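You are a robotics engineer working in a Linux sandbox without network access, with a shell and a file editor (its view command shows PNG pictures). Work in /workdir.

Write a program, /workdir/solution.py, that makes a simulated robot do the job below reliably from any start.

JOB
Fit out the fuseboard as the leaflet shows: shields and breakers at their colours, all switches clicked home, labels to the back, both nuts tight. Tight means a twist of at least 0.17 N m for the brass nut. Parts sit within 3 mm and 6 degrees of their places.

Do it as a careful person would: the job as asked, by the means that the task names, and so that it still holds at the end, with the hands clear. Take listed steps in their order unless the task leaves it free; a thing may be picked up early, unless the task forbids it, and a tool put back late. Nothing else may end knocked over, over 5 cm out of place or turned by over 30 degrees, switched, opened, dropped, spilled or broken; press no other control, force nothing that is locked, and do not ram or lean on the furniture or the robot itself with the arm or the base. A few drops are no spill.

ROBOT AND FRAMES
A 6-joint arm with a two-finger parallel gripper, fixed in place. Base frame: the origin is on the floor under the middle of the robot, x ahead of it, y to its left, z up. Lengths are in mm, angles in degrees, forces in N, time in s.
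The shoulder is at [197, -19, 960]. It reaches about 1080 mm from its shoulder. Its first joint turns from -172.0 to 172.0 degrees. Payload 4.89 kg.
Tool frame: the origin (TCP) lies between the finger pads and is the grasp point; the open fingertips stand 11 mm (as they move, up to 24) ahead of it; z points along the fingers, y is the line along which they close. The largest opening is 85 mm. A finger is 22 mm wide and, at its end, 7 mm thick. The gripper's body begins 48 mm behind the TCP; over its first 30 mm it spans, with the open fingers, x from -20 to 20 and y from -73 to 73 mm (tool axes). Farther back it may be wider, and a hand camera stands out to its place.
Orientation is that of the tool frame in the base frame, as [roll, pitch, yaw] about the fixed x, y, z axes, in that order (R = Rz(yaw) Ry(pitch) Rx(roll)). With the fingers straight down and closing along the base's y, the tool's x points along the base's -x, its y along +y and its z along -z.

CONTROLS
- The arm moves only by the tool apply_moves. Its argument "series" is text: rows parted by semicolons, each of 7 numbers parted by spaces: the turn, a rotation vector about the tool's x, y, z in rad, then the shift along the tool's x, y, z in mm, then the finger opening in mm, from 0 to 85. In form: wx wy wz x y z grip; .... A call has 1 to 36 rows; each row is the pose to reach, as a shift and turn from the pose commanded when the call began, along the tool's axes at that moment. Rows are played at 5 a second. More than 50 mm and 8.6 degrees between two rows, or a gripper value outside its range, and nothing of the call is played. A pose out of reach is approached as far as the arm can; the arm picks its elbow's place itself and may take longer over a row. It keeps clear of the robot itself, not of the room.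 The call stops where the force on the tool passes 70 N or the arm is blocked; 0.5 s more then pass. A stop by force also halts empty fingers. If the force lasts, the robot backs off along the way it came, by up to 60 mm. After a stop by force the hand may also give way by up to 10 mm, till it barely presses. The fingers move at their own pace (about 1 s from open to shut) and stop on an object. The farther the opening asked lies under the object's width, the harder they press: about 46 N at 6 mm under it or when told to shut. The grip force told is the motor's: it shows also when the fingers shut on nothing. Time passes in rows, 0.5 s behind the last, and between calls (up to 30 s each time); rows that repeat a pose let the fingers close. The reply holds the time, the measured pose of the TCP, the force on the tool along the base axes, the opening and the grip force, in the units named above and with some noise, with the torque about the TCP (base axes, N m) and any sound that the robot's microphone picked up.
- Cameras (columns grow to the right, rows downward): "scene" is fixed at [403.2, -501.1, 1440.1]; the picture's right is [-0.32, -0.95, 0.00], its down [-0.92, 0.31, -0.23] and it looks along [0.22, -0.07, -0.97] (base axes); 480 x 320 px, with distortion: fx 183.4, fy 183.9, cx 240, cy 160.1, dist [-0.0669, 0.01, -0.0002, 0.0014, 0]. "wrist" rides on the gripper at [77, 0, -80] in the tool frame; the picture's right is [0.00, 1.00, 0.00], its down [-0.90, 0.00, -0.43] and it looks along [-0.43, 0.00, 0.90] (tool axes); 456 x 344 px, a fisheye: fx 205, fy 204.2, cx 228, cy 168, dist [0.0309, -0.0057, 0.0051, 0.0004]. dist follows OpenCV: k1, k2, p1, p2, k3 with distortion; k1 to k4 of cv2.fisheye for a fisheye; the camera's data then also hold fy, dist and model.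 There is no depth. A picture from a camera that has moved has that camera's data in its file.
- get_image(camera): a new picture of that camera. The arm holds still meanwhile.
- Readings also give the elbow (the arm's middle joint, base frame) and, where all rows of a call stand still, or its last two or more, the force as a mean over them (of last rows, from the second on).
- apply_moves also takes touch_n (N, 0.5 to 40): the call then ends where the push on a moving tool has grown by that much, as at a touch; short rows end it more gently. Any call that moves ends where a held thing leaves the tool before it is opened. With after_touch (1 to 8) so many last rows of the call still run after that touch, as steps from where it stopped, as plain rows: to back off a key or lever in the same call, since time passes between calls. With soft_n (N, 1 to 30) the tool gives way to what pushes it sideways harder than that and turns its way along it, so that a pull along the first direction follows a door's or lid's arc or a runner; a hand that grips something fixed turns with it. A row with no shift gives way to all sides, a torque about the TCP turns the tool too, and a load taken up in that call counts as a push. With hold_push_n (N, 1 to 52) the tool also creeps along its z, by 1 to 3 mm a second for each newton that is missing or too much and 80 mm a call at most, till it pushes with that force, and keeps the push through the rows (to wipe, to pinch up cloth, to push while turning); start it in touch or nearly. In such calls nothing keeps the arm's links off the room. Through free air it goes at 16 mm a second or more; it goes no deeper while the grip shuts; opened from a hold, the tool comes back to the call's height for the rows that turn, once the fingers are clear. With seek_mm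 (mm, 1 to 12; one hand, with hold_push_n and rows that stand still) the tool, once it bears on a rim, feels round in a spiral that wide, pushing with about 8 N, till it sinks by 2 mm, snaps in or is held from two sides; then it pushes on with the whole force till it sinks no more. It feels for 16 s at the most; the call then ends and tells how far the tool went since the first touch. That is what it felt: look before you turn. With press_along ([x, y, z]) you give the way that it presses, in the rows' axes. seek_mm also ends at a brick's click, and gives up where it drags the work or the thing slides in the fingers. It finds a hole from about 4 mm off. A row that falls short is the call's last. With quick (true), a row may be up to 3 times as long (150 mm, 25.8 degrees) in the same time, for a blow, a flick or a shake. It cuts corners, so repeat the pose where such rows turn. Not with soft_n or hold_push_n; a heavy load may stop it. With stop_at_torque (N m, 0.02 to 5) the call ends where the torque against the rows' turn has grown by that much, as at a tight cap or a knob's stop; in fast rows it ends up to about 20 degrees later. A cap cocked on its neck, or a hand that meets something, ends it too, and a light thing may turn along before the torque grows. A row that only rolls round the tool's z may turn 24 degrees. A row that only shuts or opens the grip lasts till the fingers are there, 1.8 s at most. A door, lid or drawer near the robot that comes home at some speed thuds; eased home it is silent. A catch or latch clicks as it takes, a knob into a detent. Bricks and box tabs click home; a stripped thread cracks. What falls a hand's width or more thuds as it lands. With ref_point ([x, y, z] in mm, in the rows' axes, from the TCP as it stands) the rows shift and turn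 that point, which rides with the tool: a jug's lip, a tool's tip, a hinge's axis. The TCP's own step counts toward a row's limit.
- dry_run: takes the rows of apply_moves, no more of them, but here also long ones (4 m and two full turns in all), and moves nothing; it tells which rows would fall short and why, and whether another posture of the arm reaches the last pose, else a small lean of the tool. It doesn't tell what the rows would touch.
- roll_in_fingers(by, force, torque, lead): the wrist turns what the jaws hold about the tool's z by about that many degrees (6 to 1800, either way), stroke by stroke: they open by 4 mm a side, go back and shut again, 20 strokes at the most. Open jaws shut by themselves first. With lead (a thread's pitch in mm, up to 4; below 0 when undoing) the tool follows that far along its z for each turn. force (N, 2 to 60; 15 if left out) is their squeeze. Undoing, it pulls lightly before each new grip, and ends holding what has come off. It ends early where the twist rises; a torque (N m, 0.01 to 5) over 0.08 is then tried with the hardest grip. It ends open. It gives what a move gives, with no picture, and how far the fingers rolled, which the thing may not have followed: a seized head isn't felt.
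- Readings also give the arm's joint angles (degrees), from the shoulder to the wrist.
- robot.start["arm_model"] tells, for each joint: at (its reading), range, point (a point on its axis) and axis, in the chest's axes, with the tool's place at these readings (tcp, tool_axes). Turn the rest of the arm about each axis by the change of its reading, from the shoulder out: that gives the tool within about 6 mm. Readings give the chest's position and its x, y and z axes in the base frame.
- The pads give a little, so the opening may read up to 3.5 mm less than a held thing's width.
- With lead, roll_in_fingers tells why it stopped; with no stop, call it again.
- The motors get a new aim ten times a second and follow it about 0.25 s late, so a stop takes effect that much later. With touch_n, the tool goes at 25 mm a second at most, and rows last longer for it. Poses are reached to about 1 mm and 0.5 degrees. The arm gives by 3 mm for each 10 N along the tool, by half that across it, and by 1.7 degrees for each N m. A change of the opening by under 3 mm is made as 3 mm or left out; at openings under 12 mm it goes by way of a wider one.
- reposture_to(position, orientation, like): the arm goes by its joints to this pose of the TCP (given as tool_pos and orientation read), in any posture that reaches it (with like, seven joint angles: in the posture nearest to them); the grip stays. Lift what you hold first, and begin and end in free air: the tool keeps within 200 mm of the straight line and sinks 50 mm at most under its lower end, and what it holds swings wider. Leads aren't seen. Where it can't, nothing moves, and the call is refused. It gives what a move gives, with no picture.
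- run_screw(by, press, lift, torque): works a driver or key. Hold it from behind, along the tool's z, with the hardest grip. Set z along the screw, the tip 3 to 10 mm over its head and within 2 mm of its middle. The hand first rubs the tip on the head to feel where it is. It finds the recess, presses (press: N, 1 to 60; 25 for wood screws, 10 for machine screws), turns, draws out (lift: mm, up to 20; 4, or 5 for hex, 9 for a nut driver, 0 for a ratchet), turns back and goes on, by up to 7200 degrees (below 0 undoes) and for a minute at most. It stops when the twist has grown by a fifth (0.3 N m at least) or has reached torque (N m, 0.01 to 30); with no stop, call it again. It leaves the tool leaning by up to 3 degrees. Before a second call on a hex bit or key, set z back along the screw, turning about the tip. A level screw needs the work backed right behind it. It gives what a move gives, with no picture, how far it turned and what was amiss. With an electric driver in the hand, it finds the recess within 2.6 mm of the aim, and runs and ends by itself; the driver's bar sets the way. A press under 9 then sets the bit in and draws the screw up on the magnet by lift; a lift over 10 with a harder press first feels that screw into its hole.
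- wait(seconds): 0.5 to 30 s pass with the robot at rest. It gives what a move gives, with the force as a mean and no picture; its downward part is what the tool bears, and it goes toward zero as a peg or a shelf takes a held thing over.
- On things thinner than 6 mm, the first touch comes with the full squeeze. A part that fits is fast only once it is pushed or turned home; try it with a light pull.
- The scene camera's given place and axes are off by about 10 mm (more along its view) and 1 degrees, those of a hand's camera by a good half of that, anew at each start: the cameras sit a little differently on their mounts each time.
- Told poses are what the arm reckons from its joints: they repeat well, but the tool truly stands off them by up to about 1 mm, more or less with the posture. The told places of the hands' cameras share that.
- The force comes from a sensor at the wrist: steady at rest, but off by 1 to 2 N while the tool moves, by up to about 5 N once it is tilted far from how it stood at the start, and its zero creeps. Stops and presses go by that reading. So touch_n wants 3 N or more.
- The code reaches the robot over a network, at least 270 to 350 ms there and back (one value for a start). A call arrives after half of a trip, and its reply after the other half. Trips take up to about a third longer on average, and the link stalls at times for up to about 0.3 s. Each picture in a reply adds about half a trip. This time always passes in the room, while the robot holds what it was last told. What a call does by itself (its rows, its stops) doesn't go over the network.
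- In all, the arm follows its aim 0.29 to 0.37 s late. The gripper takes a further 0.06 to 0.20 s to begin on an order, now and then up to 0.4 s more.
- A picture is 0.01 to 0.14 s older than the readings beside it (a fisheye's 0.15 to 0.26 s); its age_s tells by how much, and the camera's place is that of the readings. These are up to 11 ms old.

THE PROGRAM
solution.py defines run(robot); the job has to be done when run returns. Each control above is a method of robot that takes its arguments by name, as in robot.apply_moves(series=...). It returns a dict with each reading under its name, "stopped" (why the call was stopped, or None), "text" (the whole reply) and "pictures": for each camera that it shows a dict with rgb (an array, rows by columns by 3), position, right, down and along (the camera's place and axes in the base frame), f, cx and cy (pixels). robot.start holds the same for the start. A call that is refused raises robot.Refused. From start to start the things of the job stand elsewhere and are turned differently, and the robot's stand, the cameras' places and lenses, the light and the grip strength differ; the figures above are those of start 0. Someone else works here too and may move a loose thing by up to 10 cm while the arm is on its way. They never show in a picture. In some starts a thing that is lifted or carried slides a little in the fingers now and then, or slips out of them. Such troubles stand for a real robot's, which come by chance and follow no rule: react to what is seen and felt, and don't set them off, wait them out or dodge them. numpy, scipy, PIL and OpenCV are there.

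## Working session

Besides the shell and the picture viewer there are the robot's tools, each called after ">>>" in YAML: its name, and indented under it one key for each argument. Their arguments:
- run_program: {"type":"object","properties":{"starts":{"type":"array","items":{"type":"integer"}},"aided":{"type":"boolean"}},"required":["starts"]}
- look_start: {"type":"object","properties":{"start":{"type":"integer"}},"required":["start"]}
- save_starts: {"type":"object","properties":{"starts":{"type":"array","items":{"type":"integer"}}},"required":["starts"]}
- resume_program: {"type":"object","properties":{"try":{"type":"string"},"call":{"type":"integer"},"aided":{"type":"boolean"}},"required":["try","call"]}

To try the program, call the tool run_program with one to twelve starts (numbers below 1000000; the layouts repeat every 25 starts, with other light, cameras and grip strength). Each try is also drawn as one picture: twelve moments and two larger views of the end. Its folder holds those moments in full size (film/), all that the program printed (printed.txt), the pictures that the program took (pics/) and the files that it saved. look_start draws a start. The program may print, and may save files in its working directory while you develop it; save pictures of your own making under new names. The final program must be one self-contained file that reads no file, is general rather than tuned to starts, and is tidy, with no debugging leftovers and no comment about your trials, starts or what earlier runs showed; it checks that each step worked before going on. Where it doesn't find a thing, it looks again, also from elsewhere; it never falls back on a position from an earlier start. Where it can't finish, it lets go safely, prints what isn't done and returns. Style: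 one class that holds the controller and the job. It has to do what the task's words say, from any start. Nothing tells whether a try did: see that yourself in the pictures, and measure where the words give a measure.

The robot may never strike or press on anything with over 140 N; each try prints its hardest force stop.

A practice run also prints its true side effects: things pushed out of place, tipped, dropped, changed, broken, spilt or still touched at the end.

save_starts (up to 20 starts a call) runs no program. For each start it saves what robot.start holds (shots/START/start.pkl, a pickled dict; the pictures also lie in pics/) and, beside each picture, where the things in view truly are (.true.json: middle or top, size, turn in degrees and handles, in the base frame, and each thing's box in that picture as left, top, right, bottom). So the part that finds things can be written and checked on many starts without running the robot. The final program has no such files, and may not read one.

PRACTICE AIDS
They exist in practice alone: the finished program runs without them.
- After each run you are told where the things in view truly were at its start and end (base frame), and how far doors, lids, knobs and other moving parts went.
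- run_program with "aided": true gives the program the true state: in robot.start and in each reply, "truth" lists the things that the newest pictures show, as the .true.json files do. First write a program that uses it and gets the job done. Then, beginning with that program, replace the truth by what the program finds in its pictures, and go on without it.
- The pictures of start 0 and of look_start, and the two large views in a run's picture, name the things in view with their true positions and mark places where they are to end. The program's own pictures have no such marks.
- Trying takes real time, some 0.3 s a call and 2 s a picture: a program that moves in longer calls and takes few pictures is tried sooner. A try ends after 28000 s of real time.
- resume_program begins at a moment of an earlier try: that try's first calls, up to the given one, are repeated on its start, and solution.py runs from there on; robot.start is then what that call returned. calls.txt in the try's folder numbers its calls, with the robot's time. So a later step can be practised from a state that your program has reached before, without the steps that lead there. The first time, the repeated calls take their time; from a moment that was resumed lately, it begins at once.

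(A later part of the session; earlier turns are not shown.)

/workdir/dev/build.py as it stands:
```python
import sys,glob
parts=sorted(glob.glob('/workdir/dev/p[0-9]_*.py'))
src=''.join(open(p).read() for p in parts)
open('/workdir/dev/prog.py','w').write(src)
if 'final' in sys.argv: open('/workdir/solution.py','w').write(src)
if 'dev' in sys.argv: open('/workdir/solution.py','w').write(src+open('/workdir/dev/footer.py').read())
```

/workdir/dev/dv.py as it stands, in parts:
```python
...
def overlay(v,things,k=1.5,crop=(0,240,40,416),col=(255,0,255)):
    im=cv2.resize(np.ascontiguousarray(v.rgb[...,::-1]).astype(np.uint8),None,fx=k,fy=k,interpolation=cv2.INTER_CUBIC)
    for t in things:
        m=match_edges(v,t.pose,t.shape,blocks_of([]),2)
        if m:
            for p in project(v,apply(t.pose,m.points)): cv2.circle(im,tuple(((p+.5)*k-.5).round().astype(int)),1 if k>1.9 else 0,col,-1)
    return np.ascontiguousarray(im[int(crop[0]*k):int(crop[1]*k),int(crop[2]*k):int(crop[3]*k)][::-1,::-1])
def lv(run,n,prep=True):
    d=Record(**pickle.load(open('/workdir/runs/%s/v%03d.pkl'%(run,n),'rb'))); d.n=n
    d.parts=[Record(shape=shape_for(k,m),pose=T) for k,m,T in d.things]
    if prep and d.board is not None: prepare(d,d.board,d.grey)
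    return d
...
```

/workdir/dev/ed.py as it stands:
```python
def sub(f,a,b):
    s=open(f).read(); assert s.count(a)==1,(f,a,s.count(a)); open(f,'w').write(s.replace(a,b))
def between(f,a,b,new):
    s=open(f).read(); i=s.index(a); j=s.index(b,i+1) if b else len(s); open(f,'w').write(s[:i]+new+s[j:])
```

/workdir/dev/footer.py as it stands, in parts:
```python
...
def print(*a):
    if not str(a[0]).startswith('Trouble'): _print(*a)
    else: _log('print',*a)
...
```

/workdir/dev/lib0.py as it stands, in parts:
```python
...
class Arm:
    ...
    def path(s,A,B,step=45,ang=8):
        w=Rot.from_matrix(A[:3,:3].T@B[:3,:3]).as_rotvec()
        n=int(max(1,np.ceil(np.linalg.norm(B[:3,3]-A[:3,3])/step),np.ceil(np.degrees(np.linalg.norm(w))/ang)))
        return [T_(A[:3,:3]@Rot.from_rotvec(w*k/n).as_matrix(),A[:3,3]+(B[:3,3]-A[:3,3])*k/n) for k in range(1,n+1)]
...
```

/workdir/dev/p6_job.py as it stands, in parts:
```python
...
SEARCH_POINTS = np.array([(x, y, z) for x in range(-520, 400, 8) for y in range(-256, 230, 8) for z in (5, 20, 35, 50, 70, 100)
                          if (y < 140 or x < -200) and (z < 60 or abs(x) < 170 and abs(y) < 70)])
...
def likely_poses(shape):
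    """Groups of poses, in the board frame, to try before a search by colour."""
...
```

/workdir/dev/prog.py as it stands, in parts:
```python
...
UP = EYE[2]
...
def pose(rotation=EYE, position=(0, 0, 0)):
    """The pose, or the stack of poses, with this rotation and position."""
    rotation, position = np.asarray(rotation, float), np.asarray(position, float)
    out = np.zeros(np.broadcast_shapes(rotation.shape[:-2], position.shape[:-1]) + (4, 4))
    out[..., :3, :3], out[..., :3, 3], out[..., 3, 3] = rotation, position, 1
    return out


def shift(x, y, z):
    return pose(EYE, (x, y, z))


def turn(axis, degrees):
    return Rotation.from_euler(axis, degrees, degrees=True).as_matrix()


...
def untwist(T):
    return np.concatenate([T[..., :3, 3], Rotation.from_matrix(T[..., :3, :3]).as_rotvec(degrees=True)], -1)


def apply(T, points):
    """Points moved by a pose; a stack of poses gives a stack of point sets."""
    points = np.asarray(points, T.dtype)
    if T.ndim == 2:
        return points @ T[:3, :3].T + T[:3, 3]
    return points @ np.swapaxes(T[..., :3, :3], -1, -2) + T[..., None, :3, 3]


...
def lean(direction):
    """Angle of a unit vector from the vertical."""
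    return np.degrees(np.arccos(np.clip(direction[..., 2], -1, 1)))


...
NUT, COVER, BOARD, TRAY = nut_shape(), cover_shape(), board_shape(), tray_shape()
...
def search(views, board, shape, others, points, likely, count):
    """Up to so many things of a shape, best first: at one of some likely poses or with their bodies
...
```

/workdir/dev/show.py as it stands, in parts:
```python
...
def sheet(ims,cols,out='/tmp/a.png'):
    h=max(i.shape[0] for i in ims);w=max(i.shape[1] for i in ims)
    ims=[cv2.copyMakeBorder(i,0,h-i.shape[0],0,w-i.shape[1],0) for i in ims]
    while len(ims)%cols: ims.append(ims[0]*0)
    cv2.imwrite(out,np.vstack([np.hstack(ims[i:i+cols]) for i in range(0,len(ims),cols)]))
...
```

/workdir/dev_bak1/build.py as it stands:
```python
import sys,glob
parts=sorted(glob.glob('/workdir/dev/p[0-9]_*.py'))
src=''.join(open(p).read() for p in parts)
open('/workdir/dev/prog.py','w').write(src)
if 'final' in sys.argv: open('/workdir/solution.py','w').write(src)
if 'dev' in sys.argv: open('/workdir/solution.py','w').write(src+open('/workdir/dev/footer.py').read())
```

>>> run_program:
  starts: [4,5,8,9,11,12,14,18,23,26]
  aided: true

```text
start 4: the program ran to its end; ended at 1566 s after 541 calls; force stops 0; side effects: none; picture: runs/020_start4/film.png
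truly, at the start (base frame, mm): green shield middle [719.0, -219.0, 754.0], turned -66.0 degrees; red shield middle [597.0, -338.0, 758.0], turned -135.0 degrees; yellow shield middle [572.0, -228.0, 758.0], turned -135.0 degrees; blue shield middle [663.0, -163.0, 753.0], turned -39.0 degrees; orange shield middle [639.0, -295.0, 758.0], turned -135.0 degrees; white shield middle [515.0, -280.0, 758.0], turned -37.0 degrees; cover frame middle [376.0, -435.0, 757.0], turned -135.0 degrees; green-labelled breaker middle [257.0, -713.0, 787.0], turned 17.0 degrees; red-labelled breaker middle [142.0, -573.0, 763.0], turned 167.0 degrees; yellow-labelled breaker middle [228.0, -777.0, 787.0], turned -135.0 degrees; blue-labelled breaker middle [92.0, -635.0, 763.0], turned -46.0 degrees; orange-labelled breaker middle [186.0, -649.0, 787.0], turned -135.0 degrees; white-labelled breaker middle [313.0, -692.0, 787.0], turned -135.0 degrees; main switch block middle [778.0, -388.0, 770.0], turned -50.0 degrees; brass nut middle [670.0, -349.0, 761.0], turned -116.0 degrees; brass nut middle [710.0, -422.0, 761.0], turned -135.0 degrees
truly, at the end (base frame, mm): cover frame middle [490.0, -549.0, 806.0], turned 45.0 degrees; green-labelled breaker middle [560.0, -480.0, 811.0], turned -135.0 degrees; red-labelled breaker middle [538.0, -502.0, 811.0], turned -136.0 degrees; yellow-labelled breaker middle [517.0, -523.0, 811.0], turned -135.0 degrees; blue-labelled breaker middle [496.0, -544.0, 811.0], turned -135.0 degrees; orange-labelled breaker middle [475.0, -565.0, 811.0], turned -135.0 degrees; white-labelled breaker middle [453.0, -586.0, 811.0], turned -135.0 degrees; main switch block middle [424.0, -615.0, 808.0], turned -135.0 degrees; brass nut middle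 [385.0, -654.0, 823.0], turned -168.0 degrees; brass nut middle [595.0, -445.0, 823.0], turned -166.0 degrees; spare fuseboard middle [482.0, -541.0, 787.0], turned -135.0 degrees; grey work board middle [439.0, -499.0, 758.0], turned -135.0 degrees; leaflet middle [652.0, -711.0, 874.0], turned -134.0 degrees
The fuseboard is fitted out.
robot 1566 s, real 2997 s, cpu 35 s, 384 calls, 158 pics

start 5: the program ran to its end; ended at 1481 s after 537 calls; force stops 0; side effects: none; picture: runs/020_start5/film.png
truly, at the start (base frame, mm): green shield middle [656.0, -260.0, 758.0], turned 74.0 degrees; red shield middle [561.0, -373.0, 758.0], turned -135.0 degrees; yellow shield middle [536.0, -263.0, 758.0], turned -135.0 degrees; blue shield middle [551.0, -175.0, 758.0], turned -66.0 degrees; orange shield middle [604.0, -330.0, 758.0], turned -135.0 degrees; white shield middle [494.0, -306.0, 758.0], turned -135.0 degrees; cover frame middle [341.0, -471.0, 757.0], turned -135.0 degrees; green-labelled breaker middle [235.0, -770.0, 787.0], turned -135.0 degrees; red-labelled breaker middle [157.0, -591.0, 763.0], turned -109.0 degrees; yellow-labelled breaker middle [166.0, -803.0, 787.0], turned -173.0 degrees; blue-labelled breaker middle [62.0, -659.0, 763.0], turned 63.0 degrees; orange-labelled breaker middle [150.0, -685.0, 787.0], turned -135.0 degrees; white-labelled breaker middle [278.0, -727.0, 787.0], turned -135.0 degrees; main switch block middle [787.0, -443.0, 759.0], turned -61.0 degrees; brass nut middle [648.0, -394.0, 761.0], turned 26.0 degrees; brass nut middle [653.0, -486.0, 761.0], turned 179.0 degrees
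truly, at the end (base frame, mm): green shield middle [524.0, -516.0, 793.0], turned 45.0 degrees; white shield middle [418.0, -622.0, 793.0], turned -135.0 degrees; cover frame middle [456.0, -585.0, 806.0], turned 45.0 degrees; green-labelled breaker middle [524.0, -516.0, 811.0], turned -135.0 degrees; red-labelled breaker middle [503.0, -537.0, 811.0], turned -135.0 degrees; yellow-labelled breaker middle [482.0, -558.0, 811.0], turned -135.0 degrees; blue-labelled breaker middle [460.0, -579.0, 811.0], turned -135.0 degrees; orange-labelled breaker middle [439.0, -600.0, 811.0], turned -135.0 degrees; white-labelled breaker middle [418.0, -622.0, 811.0], turned -135.0 degrees; main switch block middle [389.0, -651.0, 808.0], turned -135.0 degrees; brass nut middle [350.0, -690.0, 823.0], turned -20.0 degrees; brass nut middle [559.0, -480.0, 823.0], turned 161.0 degrees; spare fuseboard middle [446.0, -576.0, 787.0], turned -135.0 degrees; grey work board middle [404.0, -534.0, 758.0], turned -135.0 degrees; leaflet middle [617.0, -747.0, 874.0], turned -134.0 degrees
The fuseboard is fitted out.
robot 1481 s, real 2769 s, cpu 36 s, 380 calls, 158 pics

start 8: the program ran to its end; ended at 1359 s after 487 calls; force stops 0; side effects: none; picture: runs/020_start8/film.png
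truly, at the start (base frame, mm): green shield middle [696.0, -270.0, 755.0], turned -30.0 degrees; red shield middle [560.0, -383.0, 758.0], turned -112.0 degrees; yellow shield middle [536.0, -263.0, 758.0], turned -135.0 degrees; blue shield middle [579.0, -221.0, 758.0], turned -135.0 degrees; orange shield middle [604.0, -330.0, 758.0], turned -135.0 degrees; white shield middle [472.0, -300.0, 758.0], turned -78.0 degrees; cover frame middle [341.0, -471.0, 757.0], turned -135.0 degrees; green-labelled breaker middle [235.0, -770.0, 787.0], turned -135.0 degrees; red-labelled breaker middle [193.0, -642.0, 787.0], turned -135.0 degrees; yellow-labelled breaker middle [193.0, -812.0, 787.0], turned -135.0 degrees; blue-labelled breaker middle [66.0, -673.0, 763.0], turned -37.0 degrees; orange-labelled breaker middle [112.0, -622.0, 763.0], turned 59.0 degrees; white-labelled breaker middle [278.0, -727.0, 787.0], turned -135.0 degrees; main switch block middle [772.0, -410.0, 770.0], turned -49.0 degrees; brass nut middle [632.0, -415.0, 761.0], turned -135.0 degrees; brass nut middle [634.0, -526.0, 761.0], turned -93.0 degrees
truly, at the end (base frame, mm): red shield middle [502.0, -537.0, 793.0], turned -135.0 degrees; cover frame middle [454.0, -585.0, 806.0], turned -135.0 degrees; green-labelled breaker middle [524.0, -515.0, 811.0], turned -135.0 degrees; red-labelled breaker middle [502.0, -537.0, 811.0], turned -135.0 degrees; yellow-labelled breaker middle [481.0, -558.0, 811.0], turned -135.0 degrees; blue-labelled breaker middle [460.0, -579.0, 811.0], turned -135.0 degrees; orange-labelled breaker middle [439.0, -600.0, 811.0], turned -135.0 degrees; white-labelled breaker middle [418.0, -621.0, 811.0], turned -135.0 degrees; main switch block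 middle [389.0, -650.0, 808.0], turned -135.0 degrees; brass nut middle [350.0, -689.0, 823.0], turned -179.0 degrees; brass nut middle [559.0, -480.0, 823.0], turned -153.0 degrees; spare fuseboard middle [446.0, -576.0, 787.0], turned -135.0 degrees; grey work board middle [404.0, -534.0, 758.0], turned -135.0 degrees; leaflet middle [604.0, -742.0, 873.0], turned -133.0 degrees
The fuseboard is fitted out.
robot 1358 s, real 2550 s, cpu 33 s, 342 calls, 146 pics

start 9: the program ran to its end; ended at 1462 s after 559 calls; force stops 0; side effects: none; picture: runs/020_start9/film.png
truly, at the start (base frame, mm): green shield middle [541.0, -258.0, 753.0], turned -145.0 degrees; red shield middle [384.0, -337.0, 758.0], turned -38.0 degrees; yellow shield middle [395.0, -263.0, 758.0], turned -135.0 degrees; blue shield middle [431.0, -177.0, 758.0], turned -1.0 degrees; orange shield middle [471.0, -298.0, 758.0], turned 16.0 degrees; white shield middle [326.0, -299.0, 758.0], turned -107.0 degrees; cover frame middle [199.0, -471.0, 757.0], turned -135.0 degrees; green-labelled breaker middle [94.0, -770.0, 787.0], turned -135.0 degrees; red-labelled breaker middle [-18.0, -618.0, 763.0], turned -88.0 degrees; yellow-labelled breaker middle [51.0, -812.0, 787.0], turned -135.0 degrees; blue-labelled breaker middle [-33.0, -727.0, 787.0], turned -135.0 degrees; orange-labelled breaker middle [9.0, -685.0, 787.0], turned -135.0 degrees; white-labelled breaker middle [136.0, -727.0, 787.0], turned -135.0 degrees; main switch block middle [617.0, -403.0, 772.0], turned -45.0 degrees; brass nut middle [499.0, -385.0, 761.0], turned 160.0 degrees; brass nut middle [486.0, -466.0, 761.0], turned -105.0 degrees
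truly, at the end (base frame, mm): cover frame middle [313.0, -585.0, 806.0], turned -135.0 degrees; green-labelled breaker middle [382.0, -516.0, 811.0], turned -135.0 degrees; red-labelled breaker middle [361.0, -537.0, 811.0], turned -135.0 degrees; yellow-labelled breaker middle [340.0, -558.0, 811.0], turned -135.0 degrees; blue-labelled breaker middle [319.0, -579.0, 811.0], turned -135.0 degrees; orange-labelled breaker middle [297.0, -600.0, 811.0], turned -135.0 degrees; white-labelled breaker middle [276.0, -622.0, 811.0], turned -135.0 degrees; main switch block middle [247.0, -651.0, 808.0], turned -135.0 degrees; brass nut middle [208.0, -689.0, 823.0], turned 43.0 degrees; brass nut middle [418.0, -481.0, 823.0], turned -118.0 degrees; spare fuseboard middle [305.0, -576.0, 787.0], turned -135.0 degrees; grey work board middle [263.0, -534.0, 758.0], turned -135.0 degrees; leaflet middle [492.0, -718.0, 873.0], turned -133.0 degrees
The fuseboard is fitted out.
robot 1462 s, real 2736 s, cpu 42 s, 389 calls, 171 pics

start 11: the program ran to its end; ended at 1590 s after 594 calls; force stops 0; side effects: none; picture: runs/020_start11/film.png
truly, at the start (base frame, mm): green shield middle [638.0, -295.0, 757.0], turned -27.0 degrees; red shield middle [526.0, -408.0, 758.0], turned -135.0 degrees; yellow shield middle [496.0, -257.0, 758.0], turned 1.0 degrees; blue shield middle [584.0, -236.0, 754.0], turned 37.0 degrees; orange shield middle [544.0, -333.0, 758.0], turned 110.0 degrees; white shield middle [459.0, -341.0, 758.0], turned -135.0 degrees; cover frame middle [305.0, -506.0, 757.0], turned -135.0 degrees; green-labelled breaker middle [200.0, -805.0, 787.0], turned -135.0 degrees; red-labelled breaker middle [117.0,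 -620.0, 763.0], turned -33.0 degrees; yellow-labelled breaker middle [157.0, -847.0, 787.0], turned -135.0 degrees; blue-labelled breaker middle [45.0, -750.0, 787.0], turned -92.0 degrees; orange-labelled breaker middle [80.0, -668.0, 763.0], turned -67.0 degrees; white-labelled breaker middle [242.0, -763.0, 787.0], turned -135.0 degrees; main switch block middle [733.0, -399.0, 770.0], turned 41.0 degrees; brass nut middle [612.0, -406.0, 761.0], turned 121.0 degrees; brass nut middle [593.0, -510.0, 761.0], turned -19.0 degrees
truly, at the end (base frame, mm): cover frame middle [419.0, -620.0, 806.0], turned -135.0 degrees; green-labelled breaker middle [489.0, -551.0, 811.0], turned -135.0 degrees; red-labelled breaker middle [467.0, -572.0, 811.0], turned -136.0 degrees; yellow-labelled breaker middle [446.0, -593.0, 811.0], turned -135.0 degrees; blue-labelled breaker middle [425.0, -615.0, 811.0], turned -135.0 degrees; orange-labelled breaker middle [404.0, -636.0, 811.0], turned -135.0 degrees; white-labelled breaker middle [382.0, -657.0, 811.0], turned -135.0 degrees; main switch block middle [353.0, -686.0, 808.0], turned -135.0 degrees; brass nut middle [314.0, -725.0, 823.0], turned 37.0 degrees; brass nut middle [524.0, -516.0, 823.0], turned -43.0 degrees; spare fuseboard middle [411.0, -612.0, 787.0], turned -135.0 degrees; grey work board middle [369.0, -569.0, 758.0], turned -135.0 degrees; leaflet middle [581.0, -782.0, 874.0], turned -134.0 degrees
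The fuseboard is fitted out.
robot 1590 s, real 2961 s, cpu 47 s, 411 calls, 184 pics

start 12: the program ran to its end; ended at 1589 s after 585 calls; force stops 0; side effects: none; picture: runs/020_start12/film.png
truly, at the start (base frame, mm): green shield middle [726.0, -235.0, 756.0], turned 114.0 degrees; red shield middle [596.0, -338.0, 758.0], turned -135.0 degrees; yellow shield middle [540.0, -202.0, 758.0], turned 138.0 degrees; blue shield middle [601.0, -139.0, 758.0], turned -31.0 degrees; orange shield middle [639.0, -295.0, 758.0], turned -135.0 degrees; white shield middle [578.0, -273.0, 758.0], turned -38.0 degrees; cover frame middle [376.0, -435.0, 757.0], turned -135.0 degrees; green-labelled breaker middle [270.0, -734.0, 787.0], turned -135.0 degrees; red-labelled breaker middle [180.0, -569.0, 763.0], turned -31.0 degrees; yellow-labelled breaker middle [228.0, -777.0, 787.0], turned -135.0 degrees; blue-labelled breaker middle [103.0, -621.0, 763.0], turned -114.0 degrees; orange-labelled breaker middle [247.0, -665.0, 784.0], turned -42.0 degrees; white-labelled breaker middle [313.0, -692.0, 787.0], turned -135.0 degrees; main switch block middle [810.0, -340.0, 770.0], turned 29.0 degrees; brass nut middle [629.0, -397.0, 761.0], turned 131.0 degrees; brass nut middle [718.0, -391.0, 761.0], turned 80.0 degrees
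truly, at the end (base frame, mm): cover frame middle [490.0, -549.0, 806.0], turned 45.0 degrees; green-labelled breaker middle [559.0, -480.0, 811.0], turned -135.0 degrees; red-labelled breaker middle [537.0, -501.0, 811.0], turned -135.0 degrees; yellow-labelled breaker middle [516.0, -522.0, 811.0], turned -135.0 degrees; blue-labelled breaker middle [495.0, -543.0, 811.0], turned -135.0 degrees; orange-labelled breaker middle [474.0, -565.0, 811.0], turned -135.0 degrees; white-labelled breaker middle [453.0, -586.0, 811.0], turned -135.0 degrees; main switch block middle [424.0, -615.0, 808.0], turned -135.0 degrees; brass nut middle [594.0, -444.0, 823.0], turned 116.0 degrees; brass nut middle [385.0, -654.0, 823.0], turned 26.0 degrees; spare fuseboard middle [481.0, -541.0, 787.0], turned -135.0 degrees; grey work board middle [439.0, -499.0, 758.0], turned -135.0 degrees; leaflet middle [652.0, -712.0, 874.0], turned -134.0 degrees
The fuseboard is fitted out.
robot 1589 s, real 2930 s, cpu 44 s, 408 calls, 178 pics

start 14: the program ran to its end; ended at 1660 s after 604 calls; force stops 0; side effects: none; picture: runs/020_start14/film.png
truly, at the start (base frame, mm): green shield middle [573.0, -220.0, 754.0], turned 77.0 degrees; red shield middle [455.0, -338.0, 758.0], turned -135.0 degrees; yellow shield middle [418.0, -187.0, 758.0], turned -134.0 degrees; blue shield middle [513.0, -160.0, 755.0], turned 146.0 degrees; orange shield middle [497.0, -295.0, 758.0], turned -135.0 degrees; white shield middle [406.0, -284.0, 758.0], turned 151.0 degrees; cover frame middle [228.0, -426.0, 757.0], turned -127.0 degrees; green-labelled breaker middle [129.0, -734.0, 787.0], turned -135.0 degrees; red-labelled breaker middle [35.0, -563.0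, 763.0], turned -90.0 degrees; yellow-labelled breaker middle [87.0, -777.0, 787.0], turned -135.0 degrees; blue-labelled breaker middle [-37.0, -646.0, 763.0], turned -51.0 degrees; orange-labelled breaker middle [74.0, -709.0, 763.0], turned -52.0 degrees; white-labelled breaker middle [171.0, -692.0, 787.0], turned -135.0 degrees; main switch block middle [584.0, -350.0, 791.0], turned 103.0 degrees; brass nut middle [547.0, -400.0, 761.0], turned 36.0 degrees; brass nut middle [617.0, -416.0, 761.0], turned 2.0 degrees
truly, at the end (base frame, mm): cover frame middle [349.0, -550.0, 806.0], turned -135.0 degrees; green-labelled breaker middle [417.0, -481.0, 811.0], turned -135.0 degrees; red-labelled breaker middle [396.0, -502.0, 811.0], turned -135.0 degrees; yellow-labelled breaker middle [375.0, -523.0, 811.0], turned -135.0 degrees; blue-labelled breaker middle [354.0, -544.0, 811.0], turned -135.0 degrees; orange-labelled breaker middle [332.0, -566.0, 811.0], turned -135.0 degrees; white-labelled breaker middle [311.0, -587.0, 811.0], turned -135.0 degrees; main switch block middle [282.0, -616.0, 808.0], turned -135.0 degrees; brass nut middle [453.0, -446.0, 823.0], turned 9.0 degrees; brass nut middle [243.0, -655.0, 823.0], turned -52.0 degrees; spare fuseboard middle [340.0, -542.0, 787.0], turned -135.0 degrees; grey work board middle [298.0, -499.0, 758.0], turned -135.0 degrees; leaflet middle [485.0, -718.0, 873.0], turned -135.0 degrees
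The fuseboard is fitted out.
robot 1660 s, real 2965 s, cpu 41 s, 426 calls, 179 pics

start 18: the program ran to its end; ended at 1376 s after 512 calls; force stops 0; side effects: none; picture: runs/020_start18/film.png
truly, at the start (base frame, mm): green shield middle [694.0, -219.0, 758.0], turned 177.0 degrees; red shield middle [597.0, -338.0, 758.0], turned -135.0 degrees; yellow shield middle [555.0, -204.0, 758.0], turned 92.0 degrees; blue shield middle [602.0, -131.0, 758.0], turned 34.0 degrees; orange shield middle [626.0, -289.0, 758.0], turned -126.0 degrees; white shield middle [529.0, -270.0, 758.0], turned -135.0 degrees; cover frame middle [376.0, -435.0, 757.0], turned -135.0 degrees; green-labelled breaker middle [271.0, -734.0, 787.0], turned -135.0 degrees; red-labelled breaker middle [203.0, -551.0, 763.0], turned -50.0 degrees; yellow-labelled breaker middle [228.0, -777.0, 787.0], turned -135.0 degrees; blue-labelled breaker middle [100.0, -625.0, 763.0], turned 54.0 degrees; orange-labelled breaker middle [186.0, -649.0, 787.0], turned -135.0 degrees; white-labelled breaker middle [313.0, -692.0, 787.0], turned -135.0 degrees; main switch block middle [672.0, -308.0, 778.0], turned 142.0 degrees; brass nut middle [667.0, -380.0, 761.0], turned -135.0 degrees; brass nut middle [739.0, -402.0, 761.0], turned -176.0 degrees
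truly, at the end (base frame, mm): cover frame middle [490.0, -549.0, 806.0], turned 45.0 degrees; green-labelled breaker middle [559.0, -480.0, 811.0], turned -135.0 degrees; red-labelled breaker middle [538.0, -502.0, 811.0], turned -135.0 degrees; yellow-labelled breaker middle [517.0, -523.0, 811.0], turned -134.0 degrees; blue-labelled breaker middle [496.0, -544.0, 811.0], turned -135.0 degrees; orange-labelled breaker middle [474.0, -565.0, 811.0], turned -135.0 degrees; white-labelled breaker middle [453.0, -586.0, 811.0], turned -135.0 degrees; main switch block middle [424.0, -615.0, 808.0], turned -135.0 degrees; brass nut middle [595.0, -445.0, 823.0], turned -153.0 degrees; brass nut middle [385.0, -654.0, 823.0], turned 145.0 degrees; spare fuseboard middle [481.0, -541.0, 787.0], turned -135.0 degrees; grey work board middle [439.0, -499.0, 758.0], turned -135.0 degrees; leaflet middle [647.0, -696.0, 873.0], turned -135.0 degrees
The fuseboard is fitted out.
robot 1376 s, real 2558 s, cpu 34 s, 359 calls, 154 pics

start 23: the program ran to its end; ended at 1433 s after 524 calls; force stops 0; side effects: none; picture: runs/020_start23/film.png
truly, at the start (base frame, mm): green shield middle [611.0, -323.0, 758.0], turned -135.0 degrees; red shield middle [526.0, -408.0, 758.0], turned -135.0 degrees; yellow shield middle [501.0, -299.0, 758.0], turned -135.0 degrees; blue shield middle [515.0, -206.0, 758.0], turned -21.0 degrees; orange shield middle [568.0, -366.0, 758.0], turned -135.0 degrees; white shield middle [451.0, -304.0, 758.0], turned -135.0 degrees; cover frame middle [305.0, -506.0, 757.0], turned -135.0 degrees; green-labelled breaker middle [200.0, -805.0, 787.0], turned -135.0 degrees; red-labelled breaker middle [149.0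, -646.0, 787.0], turned -103.0 degrees; yellow-labelled breaker middle [149.0, -858.0, 787.0], turned -44.0 degrees; blue-labelled breaker middle [27.0, -726.0, 763.0], turned -83.0 degrees; orange-labelled breaker middle [72.0, -664.0, 763.0], turned -75.0 degrees; white-labelled breaker middle [242.0, -763.0, 787.0], turned -135.0 degrees; main switch block middle [689.0, -518.0, 766.0], turned -45.0 degrees; brass nut middle [584.0, -443.0, 761.0], turned -44.0 degrees; brass nut middle [613.0, -541.0, 761.0], turned -148.0 degrees
truly, at the end (base frame, mm): cover frame middle [418.0, -621.0, 806.0], turned -135.0 degrees; green-labelled breaker middle [489.0, -551.0, 811.0], turned -135.0 degrees; red-labelled breaker middle [467.0, -572.0, 811.0], turned -135.0 degrees; yellow-labelled breaker middle [446.0, -593.0, 811.0], turned -136.0 degrees; blue-labelled breaker middle [425.0, -614.0, 811.0], turned -135.0 degrees; orange-labelled breaker middle [404.0, -636.0, 811.0], turned -135.0 degrees; white-labelled breaker middle [383.0, -657.0, 811.0], turned -135.0 degrees; main switch block middle [354.0, -686.0, 808.0], turned -135.0 degrees; brass nut middle [315.0, -725.0, 823.0], turned -82.0 degrees; brass nut middle [524.0, -515.0, 823.0], turned -143.0 degrees; spare fuseboard middle [411.0, -612.0, 787.0], turned -135.0 degrees; grey work board middle [369.0, -569.0, 758.0], turned -135.0 degrees; leaflet middle [565.0, -774.0, 873.0], turned -134.0 degrees
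The fuseboard is fitted out.
robot 1433 s, real 2664 s, cpu 44 s, 370 calls, 155 pics

start 26: the program ran to its end; ended at 2038 s after 999 calls; force stops 0; side effects: none; picture: runs/020_start26/film.png
truly, at the start (base frame, mm): green shield middle [594.0, -172.0, 753.0], turned -141.0 degrees; red shield middle [477.0, -314.0, 758.0], turned 31.0 degrees; yellow shield middle [466.0, -193.0, 758.0], turned -135.0 degrees; blue shield middle [510.0, -93.0, 756.0], turned -158.0 degrees; orange shield middle [531.0, -233.0, 758.0], turned -173.0 degrees; white shield middle [423.0, -235.0, 758.0], turned -135.0 degrees; cover frame middle [270.0, -400.0, 757.0], turned -135.0 degrees; green-labelled breaker middle [164.0, -699.0, 787.0], turned -135.0 degrees; red-labelled breaker middle [78.0, -515.0, 763.0], turned -19.0 degrees; yellow-labelled breaker middle [122.0, -741.0, 787.0], turned -135.0 degrees; blue-labelled breaker middle [14.0, -574.0, 763.0], turned -60.0 degrees; orange-labelled breaker middle [80.0, -614.0, 787.0], turned -135.0 degrees; white-labelled breaker middle [207.0, -657.0, 787.0], turned -135.0 degrees; main switch block middle [701.0, -278.0, 767.0], turned 45.0 degrees; brass nut middle [552.0, -374.0, 761.0], turned 31.0 degrees; brass nut middle [645.0, -419.0, 752.0], turned 40.0 degrees
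truly, at the end (base frame, mm): green shield middle [453.0, -445.0, 793.0], turned -135.0 degrees; yellow shield middle [411.0, -488.0, 793.0], turned -135.0 degrees; blue shield middle [389.0, -509.0, 793.0], turned -135.0 degrees; white shield middle [347.0, -551.0, 793.0], turned -135.0 degrees; cover frame middle [320.0, -395.0, 805.0], turned -59.0 degrees; green-labelled breaker middle [453.0, -445.0, 811.0], turned -135.0 degrees; red-labelled breaker middle [432.0, -466.0, 811.0], turned -135.0 degrees; yellow-labelled breaker middle [411.0, -488.0, 811.0], turned -135.0 degrees; blue-labelled breaker middle [389.0, -509.0, 811.0], turned -135.0 degrees; orange-labelled breaker middle [368.0, -530.0, 811.0], turned -134.0 degrees; white-labelled breaker middle [347.0, -551.0, 811.0], turned -135.0 degrees; main switch block middle [318.0, -580.0, 808.0], turned -135.0 degrees; brass nut middle [552.0, -374.0, 761.0], turned 31.0 degrees; brass nut middle [645.0, -419.0, 752.0], turned 40.0 degrees; spare fuseboard middle [375.0, -506.0, 787.0], turned -135.0 degrees; grey work board middle [333.0, -463.0, 758.0], turned -135.0 degrees
Not done: red breaker, yellow breaker, blue breaker, orange breaker, white breaker, cover frame, left nut, right nut
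robot 2038 s, real 2830 s, cpu 159 s, 606 calls, 394 pics
```

```bash
cd /workdir/runs; for r in 4 5 8 9 11 12 14 18 23; do echo "== $r"; grep -h "TROUBLE\|not home\|w3/\|w35/" 020_start$r/log.txt | cut -c1-130; done; echo; grep -n "TROUBLE\|== hunt\|== audit\|not home" 020_start26/log.txt | cut -c1-120 | head -30
```

```text
== 4
== 5
== 8
== 9
 342 !! TROUBLE the grasp on a shield failed
 349 !! TROUBLE a shield is not where it was
1203 !! TROUBLE a nut slipped out of the fingers
== 11
 222 !! TROUBLE a shield is not where it was
 441     not home white shield [0.4 0.2 7.8]
 578   pick breaker (214.7 -213.0 11.2|-68 -68 -68) w3/19 lean 2/0 -> (-246.0 -195.0 12.0|-47 -81 -47)
== 12
 337 !! TROUBLE the grasp on a shield failed
 345 !! TROUBLE a shield is not where it was
 958 !! TROUBLE stopped in row 7: the held thing left the tool; the commanded pose is now the measured one
== 14
 879 !! TROUBLE stopped in row 14: the held thing left the tool; the commanded pose is now the measured one
== 18
== 23
 525   pick breaker (351.5 -202.3 12.2|4 -89 7) w3/19 lean 2/0 -> (-246.0 -195.0 12.0|47 -81 47)

105: 371 == audit
197: 682 !! TROUBLE a breaker is stuck
271: 946 !! TROUBLE stopped in row 26: the held thing left the tool; the commanded pose is now the measured one
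272: 950 == audit
281: 960 == hunt True
309:1069 == audit
325:1110 !! TROUBLE stopped in row 15: the held thing left the tool; the commanded pose is now the measured one
326:1114 == audit
338:1132 !! TROUBLE a breaker is not where it was
340:1135 == hunt True
349:1150 == hunt False
355:1224 == hunt False
361:1297 == hunt False
367:1371 == hunt False
373:1444 == hunt False
379:1517 == hunt False
385:1591 == hunt False
391:1664 == hunt False
397:1736 == hunt False
403:1809 == hunt False
409:1881 == hunt False
415:1954 == hunt False
```

View /workdir/runs/020_start26/film.png

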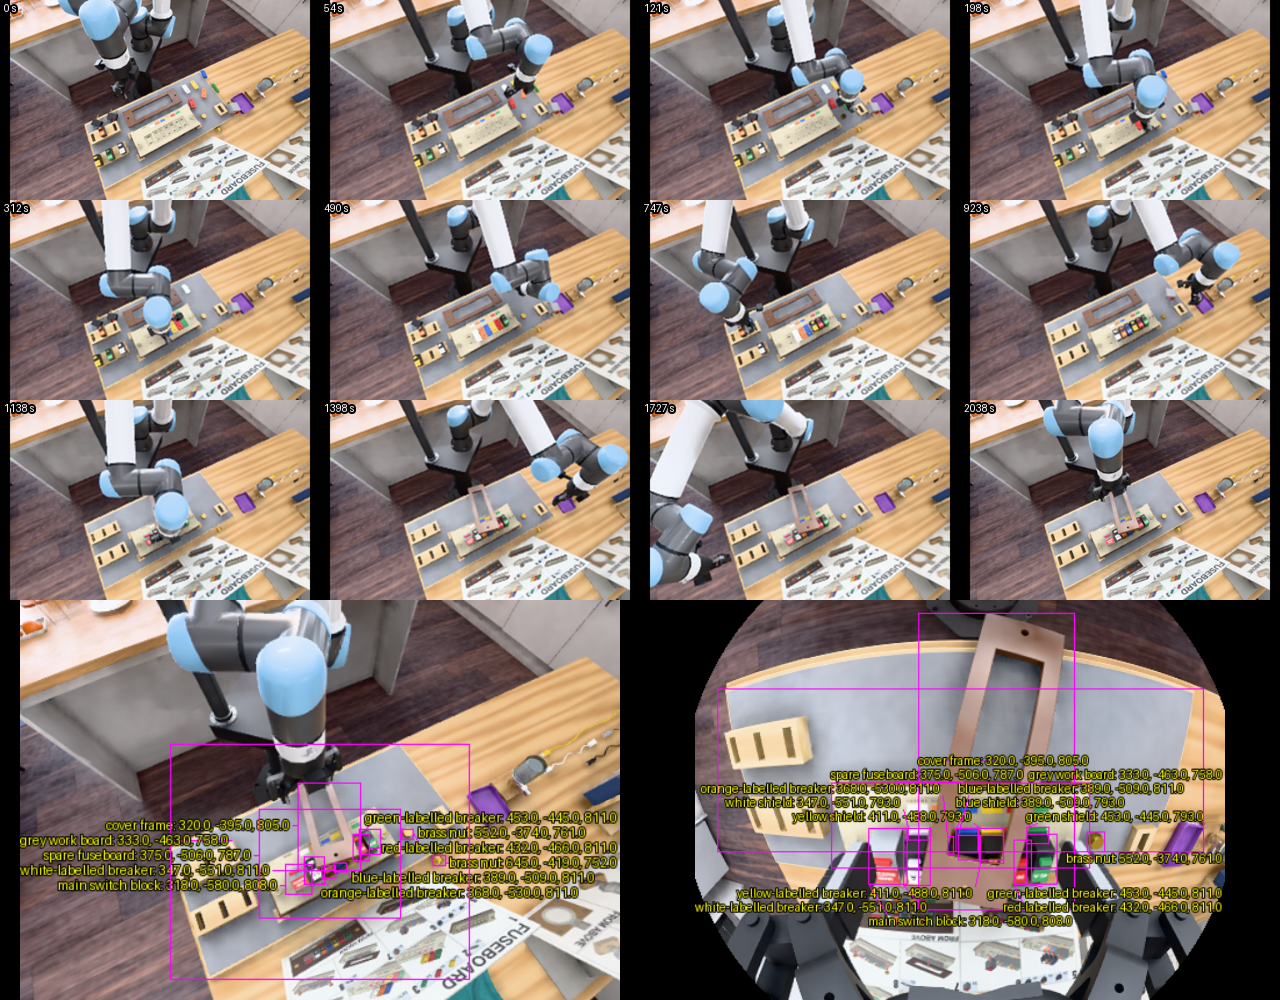

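```bash
cd /workdir/runs; sed -n '186,200p;262,340p' 020_start26/log.txt | grep -v "refit" | cut -c1-150; grep -h "pick cover" 0{17,20}_*/log.txt | cut -c1-130
```

```text
 640     gap 43.9 (303.9 -218.8 11.9|-102 -41 -102)  ERR(0 -0 -0 t90/90)
 649     follow_in_hand breaker v99 q0.87 a4761 (-245.9 -195.8 35.8|-47 -81 -47) moved 0.4/0.0 ERR(-0 -0 1 t90/90) prior ERR(-0 -1 1 t90/90)
 653     call (-252.0 -185.4 29.2) F [ 0.4 -1.2  0.6] g 43.9 row 7: TOUCH; the commanded pose now lies on the row's line,
 653     height 2.0 F0.6
 656 == advance blue breaker call 316
 662     follow breaker v[100, 101] q0.98 a7226 (-246.4 -195.5 11.5|-45 -81 -46) moved 2.5/1.0 ERR(-1 -0 -0 t89/90)
 662   pick breaker (-246.4 -195.5 11.5|-45 -81 -46) w52/68 lean 59/30 -> (226.0 -143.5 35.8|-0 0 180)
 668     follow breaker v[102] q0.95 a4099 (-246.1 -196.6 10.2|-46 -80 -46) moved 1.7/0.7 ERR(-0 -1 -2 t89/90)
 676     gap 52.0 (-246.4 -195.6 11.6|-46 -81 -46)  ERR(-1 -0 -0 t90/90)
 678     call (-256.5 -180.0 63.5) F [ 0.6 -1.1 -1.6] g 29.5 row 10: the held thing left the tool; the commanded pose is 
 682 print Trouble: a breaker is stuck
 682 !! TROUBLE a breaker is stuck
 684 == advance blue breaker call 329
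 692     follow breaker v[103, 104] q0.93 a7449 (-246.3 -201.8 12.1|-53 -78 -53) moved 6.2/9.4 ERR(0 -0 0 t90/90)
 692   pick breaker (-246.3 -201.8 12.1|-53 -78 -53) w52/68 lean 60/30 -> (226.0 -143.5 35.8|-0 0 180)
 914     call (-326.6 -68.8 27.0) F [ 0.6 -0.6  0.1] g 58.0 row 8: TOUCH; the commanded pose now lies on the row's line,
 914     height 0.3 F0.1
 917 == advance main switch call 433
 923     follow main v[130, 131] q0.75 a11292 (-329.7 -75.6 18.7|-90 -53 -91) moved 0.8/0.8 ERR(-0 -0 -0 t90/90)
 923   pick main (-329.7 -75.6 18.7|-90 -53 -91) w52/68 lean 30/60 -> (-325.0 31.0 40.0|0 -0 -0)
 929     follow main v[132] q0.81 a8239 (-329.7 -76.2 18.9|-90 -53 -91) moved 0.6/0.2 ERR(-0 -1 -0 t90/90)
 937     gap 52.0 (-329.7 -75.7 19.1|-90 -53 -90)  ERR(-0 -0 0 t90/90)
 946     call (-313.6 9.4 106.2) F [ 2.6 -1.9  0.1] g 12.4 row 26: the held thing left the tool; the commanded pose is 
 946 print Trouble: stopped in row 26: the held thing left the tool; the commanded pose is now the measured one
 946 !! TROUBLE stopped in row 26: the held thing left the tool; the commanded pose is now the measured one
 950 == audit
 960     follow breaker v[133, 134, 135] q0.76 a7692 (-98.1 0.5 59.5|0 -1 -0) moved 0.5/0.6 ERR(-0 0 -1 t1/0)
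 960     follow breaker v[133, 134, 135] q0.66 a9397 (-68.7 0.3 59.9|0 1 1) moved 1.0/1.2 ERR(-1 -0 -0 t1/0)
 960     follow breaker v[133, 134, 135] q0.66 a9603 (-38.2 0.3 60.0|0 0 -0) moved 0.8/0.5 ERR(0 -0 0 t0/0)
 960     follow breaker v[133, 134, 135] q0.65 a9155 (-7.6 0.1 60.1|0 -0 -0) moved 0.9/0.6 ERR(-1 -0 0 t0/0)
 960     follow breaker v[133, 134, 135] q0.66 a9303 (21.1 0.2 60.1|0 1 0) moved 1.2/1.2 ERR(-2 -0 0 t1/0)
 960     follow breaker v[133, 134, 135] q0.69 a9904 (51.8 0.2 60.0|-0 1 0) moved 0.7/1.0 ERR(-0 -0 -0 t1/0)
 960 == advance main switch call 452
 960 == hunt True
 978     follow nut v[136, 137, 140, 138] q0.97 a1822 (-217.9 20.5 9.2|3 6 120) moved 0.4/1.5 ERR(-0 0 -1 t6/0)
 978     follow nut v[137, 136, 138] q0.74 a1137 (-252.0 121.2 1.8|74 64 -68) moved 0.5/12.5 ERR(-0 3 1 t91/88)
 978     search main want 1: q0.82(-425.4 -23.1 8.0|36 -85 35)
 978 == advance main switch call 462
 987     follow main v[141, 142] q0.84 a10851 (-425.5 -23.4 7.9|36 -85 36) moved 0.4/0.4 ERR(-1 -1 -0 t90/90)
 987   pick main (-425.5 -23.4 7.9|36 -85 36) w52/68 lean 45/45 -> (-325.0 31.0 40.0|-0 -0 0)
 994     follow main v[143] q0.85 a6953 (-423.6 -21.4 7.6|36 -86 36) moved 2.8/0.9 ERR(1 1 -0 t91/90)
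1002     gap 52.0 (-425.5 -23.4 8.1|36 -85 36)  ERR(-1 -1 0 t90/90)
1010     follow_in_hand main v144 q0.76 a9075 (-324.6 31.4 77.2|0 -0 -0) moved 0.5/0.0 ERR(1 -0 1 t0/0) prior ERR(0 -0 1 t0/0)
1016     call (-302.5 31.1 66.9) F [ 1.3 -1.3  1.4] g 52.0 row 17: TOUCH; the commanded pose now lies on the row's line
1016     height 1.0 F1.4
1016     height 1.0 F1.4
1019 == advance main switch call 478
1026     follow main v[145, 146] q0.79 a16695 (-325.8 30.9 39.6|0 0 0) moved 1.6/0.4 ERR(0 0 -0 t0/0)
1026   pick main (-325.8 30.9 39.6|0 0 0) w52/68 lean 0/0 -> (93.0 0.0 57.0|-0 -0 0)
1029     follow main v[147] q0.80 a7573 (-325.3 30.5 39.1|-1 1 -0) moved 0.8/0.9 ERR(1 -0 -1 t1/0)
1037     gap 52.0 (-325.7 30.9 39.7|0 0 0)  ERR(0 0 -0 t0/0)
1045     follow_in_hand main v148 q0.75 a9292 (93.1 -0.7 94.1|-0 0 0) moved 0.5/0.1 ERR(0 -0 0 t0/0) prior ERR(0 -1 -0 t0/0)
1051     call (92.8 -0.1 88.0) F [ 0.1  0.1 -0.8] g 52.0 row 16: TOUCH; the commanded pose now lies on the row's line
1051     height 1.6 F-0.8
1051     height 1.6 F-0.8
1059     call (93.2 0.3 86.4) F [-4.6 -7.5 39.2] g 52.0  heard: snap
1063     fast True
1063 == advance main switch call 499
1069     follow main v[149, 150] q0.80 a17028 (92.8 0.7 57.1|1 0 -0) moved 0.8/1.4 ERR(-0 0 0 t1/0)
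1069    DONE main switch [0.7 0.1 1.4] 
1069 == audit
1080     follow breaker v[151, 152, 153] q0.77 a7816 (-98.6 0.3 59.9|0 1 -0) moved 0.9/0.9 ERR(-1 0 -0 t1/0)
1080     follow breaker v[151, 152, 153] q0.66 a9415 (-68.9 0.2 60.1|0 1 1) moved 1.3/1.4 ERR(-1 0 0 t1/0)
1080     follow breaker v[151, 152, 153] q0.66 a9700 (-37.9 0.2 60.2|0 -0 -1) moved 1.0/1.2 ERR(-0 -1 0 t0/0)
1080     follow breaker v[151, 152, 153] q0.66 a9174 (-8.3 0.2 60.1|0 1 -1) moved 0.9/1.2 ERR(-1 -0 0 t1/0)
1080     follow breaker v[151, 152, 153] q0.66 a9302 (21.2 0.3 59.9|0 1 0) moved 1.0/0.9 ERR(-1 0 -0 t1/0)
1080     follow breaker v[151, 152, 153] q0.64 a9910 (51.3 0.5 59.8|0 1 -0) moved 1.0/1.4 ERR(-1 0 -0 t1/0)
1080     follow main v[151, 152, 153] q0.76 a16800 (93.7 0.8 56.2|0 -1 -1) moved 1.3/1.0 ERR(1 1 -1 t1/0)
1080 == advance cover frame call 509
1090     follow cover v[154, 155] q0.96 a33073 (-0.4 -161.2 5.6|-1 0 0) moved 0.6/0.6 ERR(-0 -0 -0 t1/0)
1090   pick cover (-0.4 -161.2 5.6|-1 0 0) w20/42 lean 1/0 -> (0.0 -0.0 87.8|0 -0 180)
1096     follow cover v[156] q0.90 a13184 (-0.7 -160.9 4.3|-1 -1 0) moved 1.4/1.0 ERR(-1 0 -2 t1/0)
1104     gap 21.2 (-0.3 -161.0 4.9|0 0 0)  ERR(-0 -0 -1 t0/0)
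1110     call (0.6 -73.0 138.9) F [ 0.2 -0.4 -1.1] g 0.0 row 15: the held thing left the tool; the commanded pose is 
1110 print Trouble: stopped in row 15: the held thing left the tool; the commanded pose is now the measured one
1110 !! TROUBLE stopped in row 15: the held thing left the tool; the commanded pose is now the measured one
1114 == audit
1123     follow breaker v[157, 158, 159] q0.69 a7783 (-97.9 0.5 59.8|0 -1 -0) moved 0.8/1.0 ERR(-0 0 -0 t1/0)
1123     follow breaker v[157, 158, 159] q-0.27 a1343 (-32.2 8.8 49.5|-115 20 108) moved 38.1/158.8 ERR(5 8 -11 t92/0)
1123     follow breaker v[157, 158, 159] q-0.70 a1704 (-16.4 4.5 45.9|-1 16 3) moved 25.9/16.0 ERR(-9 4 -14 t16/0)
1123     follow breaker v[157, 158, 159] q-0.64 a1554 (16.5 4.2 45.8|1 21 -2) moved 28.3/21.2 ERR(-6 4 -14 t21/0)
1123     follow breaker v[157, 158, 159] q-0.77 a1607 (-4.3 4.8 48.3|4 -24 5) moved 28.9/24.8 ERR(3 4 -12 t24/0)
1123     follow breaker v[157, 158, 159] q0.31 a9922 (51.5 0.4 60.1|0 0 0) moved 1.0/0.6 ERR(-1 0 0 t0/0)
1123     follow main v[157, 158, 159] q0.74 a16676 (92.8 0.6 56.7|0 0 0) moved 0.7/0.5 ERR(-1 0 -0 t1/0)
1123 == advance red breaker call 528
1132     follow breaker v[160, 161] q0.42 a7971 (-66.8 1.2 59.9|2 -1 -0) moved 1.8/1.8 ERR(1 1 -0 t2/0)
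1132 print Trouble: a breaker is not where it was
1132 !! TROUBLE a breaker is not where it was
1135 == advance red breaker call 533
1135 == hunt True
1044   pick cover (-0.2 -161.4 5.5|-1 -0 0) w20/42 lean 1/0 -> (0.0 0.0 87.8|0 -0 180)
1665   pick cover (-0.3 -161.4 6.1|-1 -0 -0) w20/42 lean 1/0 -> (-0.0 0.0 87.8|-0 0 180)
 942   pick cover (-0.4 -161.2 5.5|0 -0 -0) w20/42 lean 0/0 -> (-0.0 -0.0 87.8|0 -0 0)
1189   pick cover (-0.3 -161.3 5.2|0 -0 -0) w20/42 lean 0/0 -> (-0.0 -0.0 87.8|0 0 -0)
1090   pick cover (0.0 -160.9 5.3|-1 0 0) w20/42 lean 1/0 -> (0.0 0.0 87.8|-0 -0 180)
 961   pick cover (-0.2 -160.7 5.4|-0 0 0) w20/42 lean 0/0 -> (-0.0 0.0 87.8|-0 0 180)
1112   pick cover (-0.0 -161.1 5.0|0 -0 0) w20/42 lean 0/0 -> (0.0 0.0 87.8|-0 -0 -0)
1109   pick cover (0.0 -161.3 5.5|-0 0 -0) w20/42 lean 0/0 -> (-0.0 0.0 87.8|0 0 180)
1171   pick cover (-2.8 -172.6 5.3|0 -0 8) w20/42 lean 0/0 -> (0.0 0.0 87.8|0 0 0)
 899   pick cover (-0.0 -160.7 4.6|-1 -0 -0) w20/42 lean 1/0 -> (-0.0 0.0 87.8|-0 0 180)
 967   pick cover (-0.7 -161.0 5.2|0 -0 -0) w20/42 lean 0/0 -> (-0.0 0.0 87.8|0 0 -0)
1090   pick cover (-0.4 -161.2 5.6|-1 0 0) w20/42 lean 1/0 -> (0.0 -0.0 87.8|0 -0 180)
1062   pick cover (0.0 -161.8 5.8|-1 -0 -0) w20/42 lean 1/0 -> (-0.0 0.0 87.8|-0 0 180)
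 994   pick cover (-0.1 -160.9 5.5|-0 0 -0) w20/42 lean 0/0 -> (0.0 0.0 87.8|-0 -0 180)
 882   pick cover (0.0 -160.8 4.8|0 -0 0) w20/42 lean 0/0 -> (-0.0 0.0 87.8|-0 0 -0)
 944   pick cover (-0.5 -161.0 5.1|1 -0 -0) w20/42 lean 1/0 -> (0.0 -0.0 87.8|-0 -0 -0)
```

```bash
cd /workdir/dev; cat > /tmp/e.py <<'EOF'
import sys; sys.path.insert(0,'/workdir/dev')
from ed import *
f='p6_job.py'
between(f,"    if shape is COVER:\n        return [np.array(","    return [slot @ pose(",'''    if shape is COVER:
        propped = [turn('y', tilt) for tilt in (-27, -18, -9, 9, 18, 27)] + [turn('x', tilt) for tilt in (-50, -25, 25, 50)]
        attitudes = np.array([pose(R, abs(R[2]) @ (165, 49, 6) * UP) for R in propped] + [shift(0, 0, z) for z in (6, 52, 92)])
        spots = pose(turn('z', np.arange(0, 180, 9)[:, None])[:, None],
                     [(x, y, 0) for x in range(-150, 151, 25) for y in range(-241, 60, 20)])
        return [(spots.reshape(-1, 1, 4, 4) @ attitudes).reshape(-1, 4, 4)]
''')
EOF
python /tmp/e.py; python build.py; cat > t_cov.py <<'EOF'
from dv import *
import sys
np.set_printoptions(linewidth=200,suppress=True,precision=1)
def test(R,ns,drop=lambda p:p.shape is COVER):
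    vs=[lv(R,n) for n in ns]; v=vs[0]; B=v.board; oth=[p for p in v.parts if not drop(p)]; t=time.time()
    f=search(vs,B,COVER,oth,apply(B,SEARCH_POINTS),[B@p for p in likely_poses(COVER)],1)
    tr=[x for w in vs for x in w.truth or [] if 'cover' in x['name']][0]
    print(R,'%.1fs'%(time.time()-t),[('q%.2f'%r.quality,untwist(inv(B)@r.pose),lean(r.pose[:3,2]).round()) for r in f],'true',apply(inv(B),tr['centre']),tr['yaw']+135,tr['tilt'],flush=True)
    return vs,f
if __name__=='__main__':
    vs,f=test('020_start26',range(157,160))
    test('020_start26',range(162,167)); test('020_start26',range(167,186))
    for r in (4,14): test('020_start%d'%r,range(10,26))
    sheet([overlay(v,f,1.3,(0,344,0,456)) for v in vs],3)
EOF
OMP_NUM_THREADS=1 python t_cov.py
```

```text
020_start26 5.1s [] true [ -38.9 -129.2   54. ] 76.0 22
020_start26 4.7s [] true [ -38.9 -129.1   54. ] 76.0 22
020_start26 7.7s [('q0.72', array([ -38.8, -129.2,   53.8,   15.9,   20.1, -102. ]), np.float64(22.0))] true [ -38.9 -129.1   54. ] 76.0 22
020_start4 5.8s [('q0.95', array([   0.2, -161. ,    6. ,   -1.5,    0. ,    0. ]), np.float64(1.0))] true [   0.  -160.2    6.9] 0.0 0
020_start14 5.8s [('q0.95', array([  -2. , -172.5,    5. ,    0.5,   -0.2,    7.8]), np.float64(1.0))] true [  -1.5 -172.2    6.2] 8.0 0
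```

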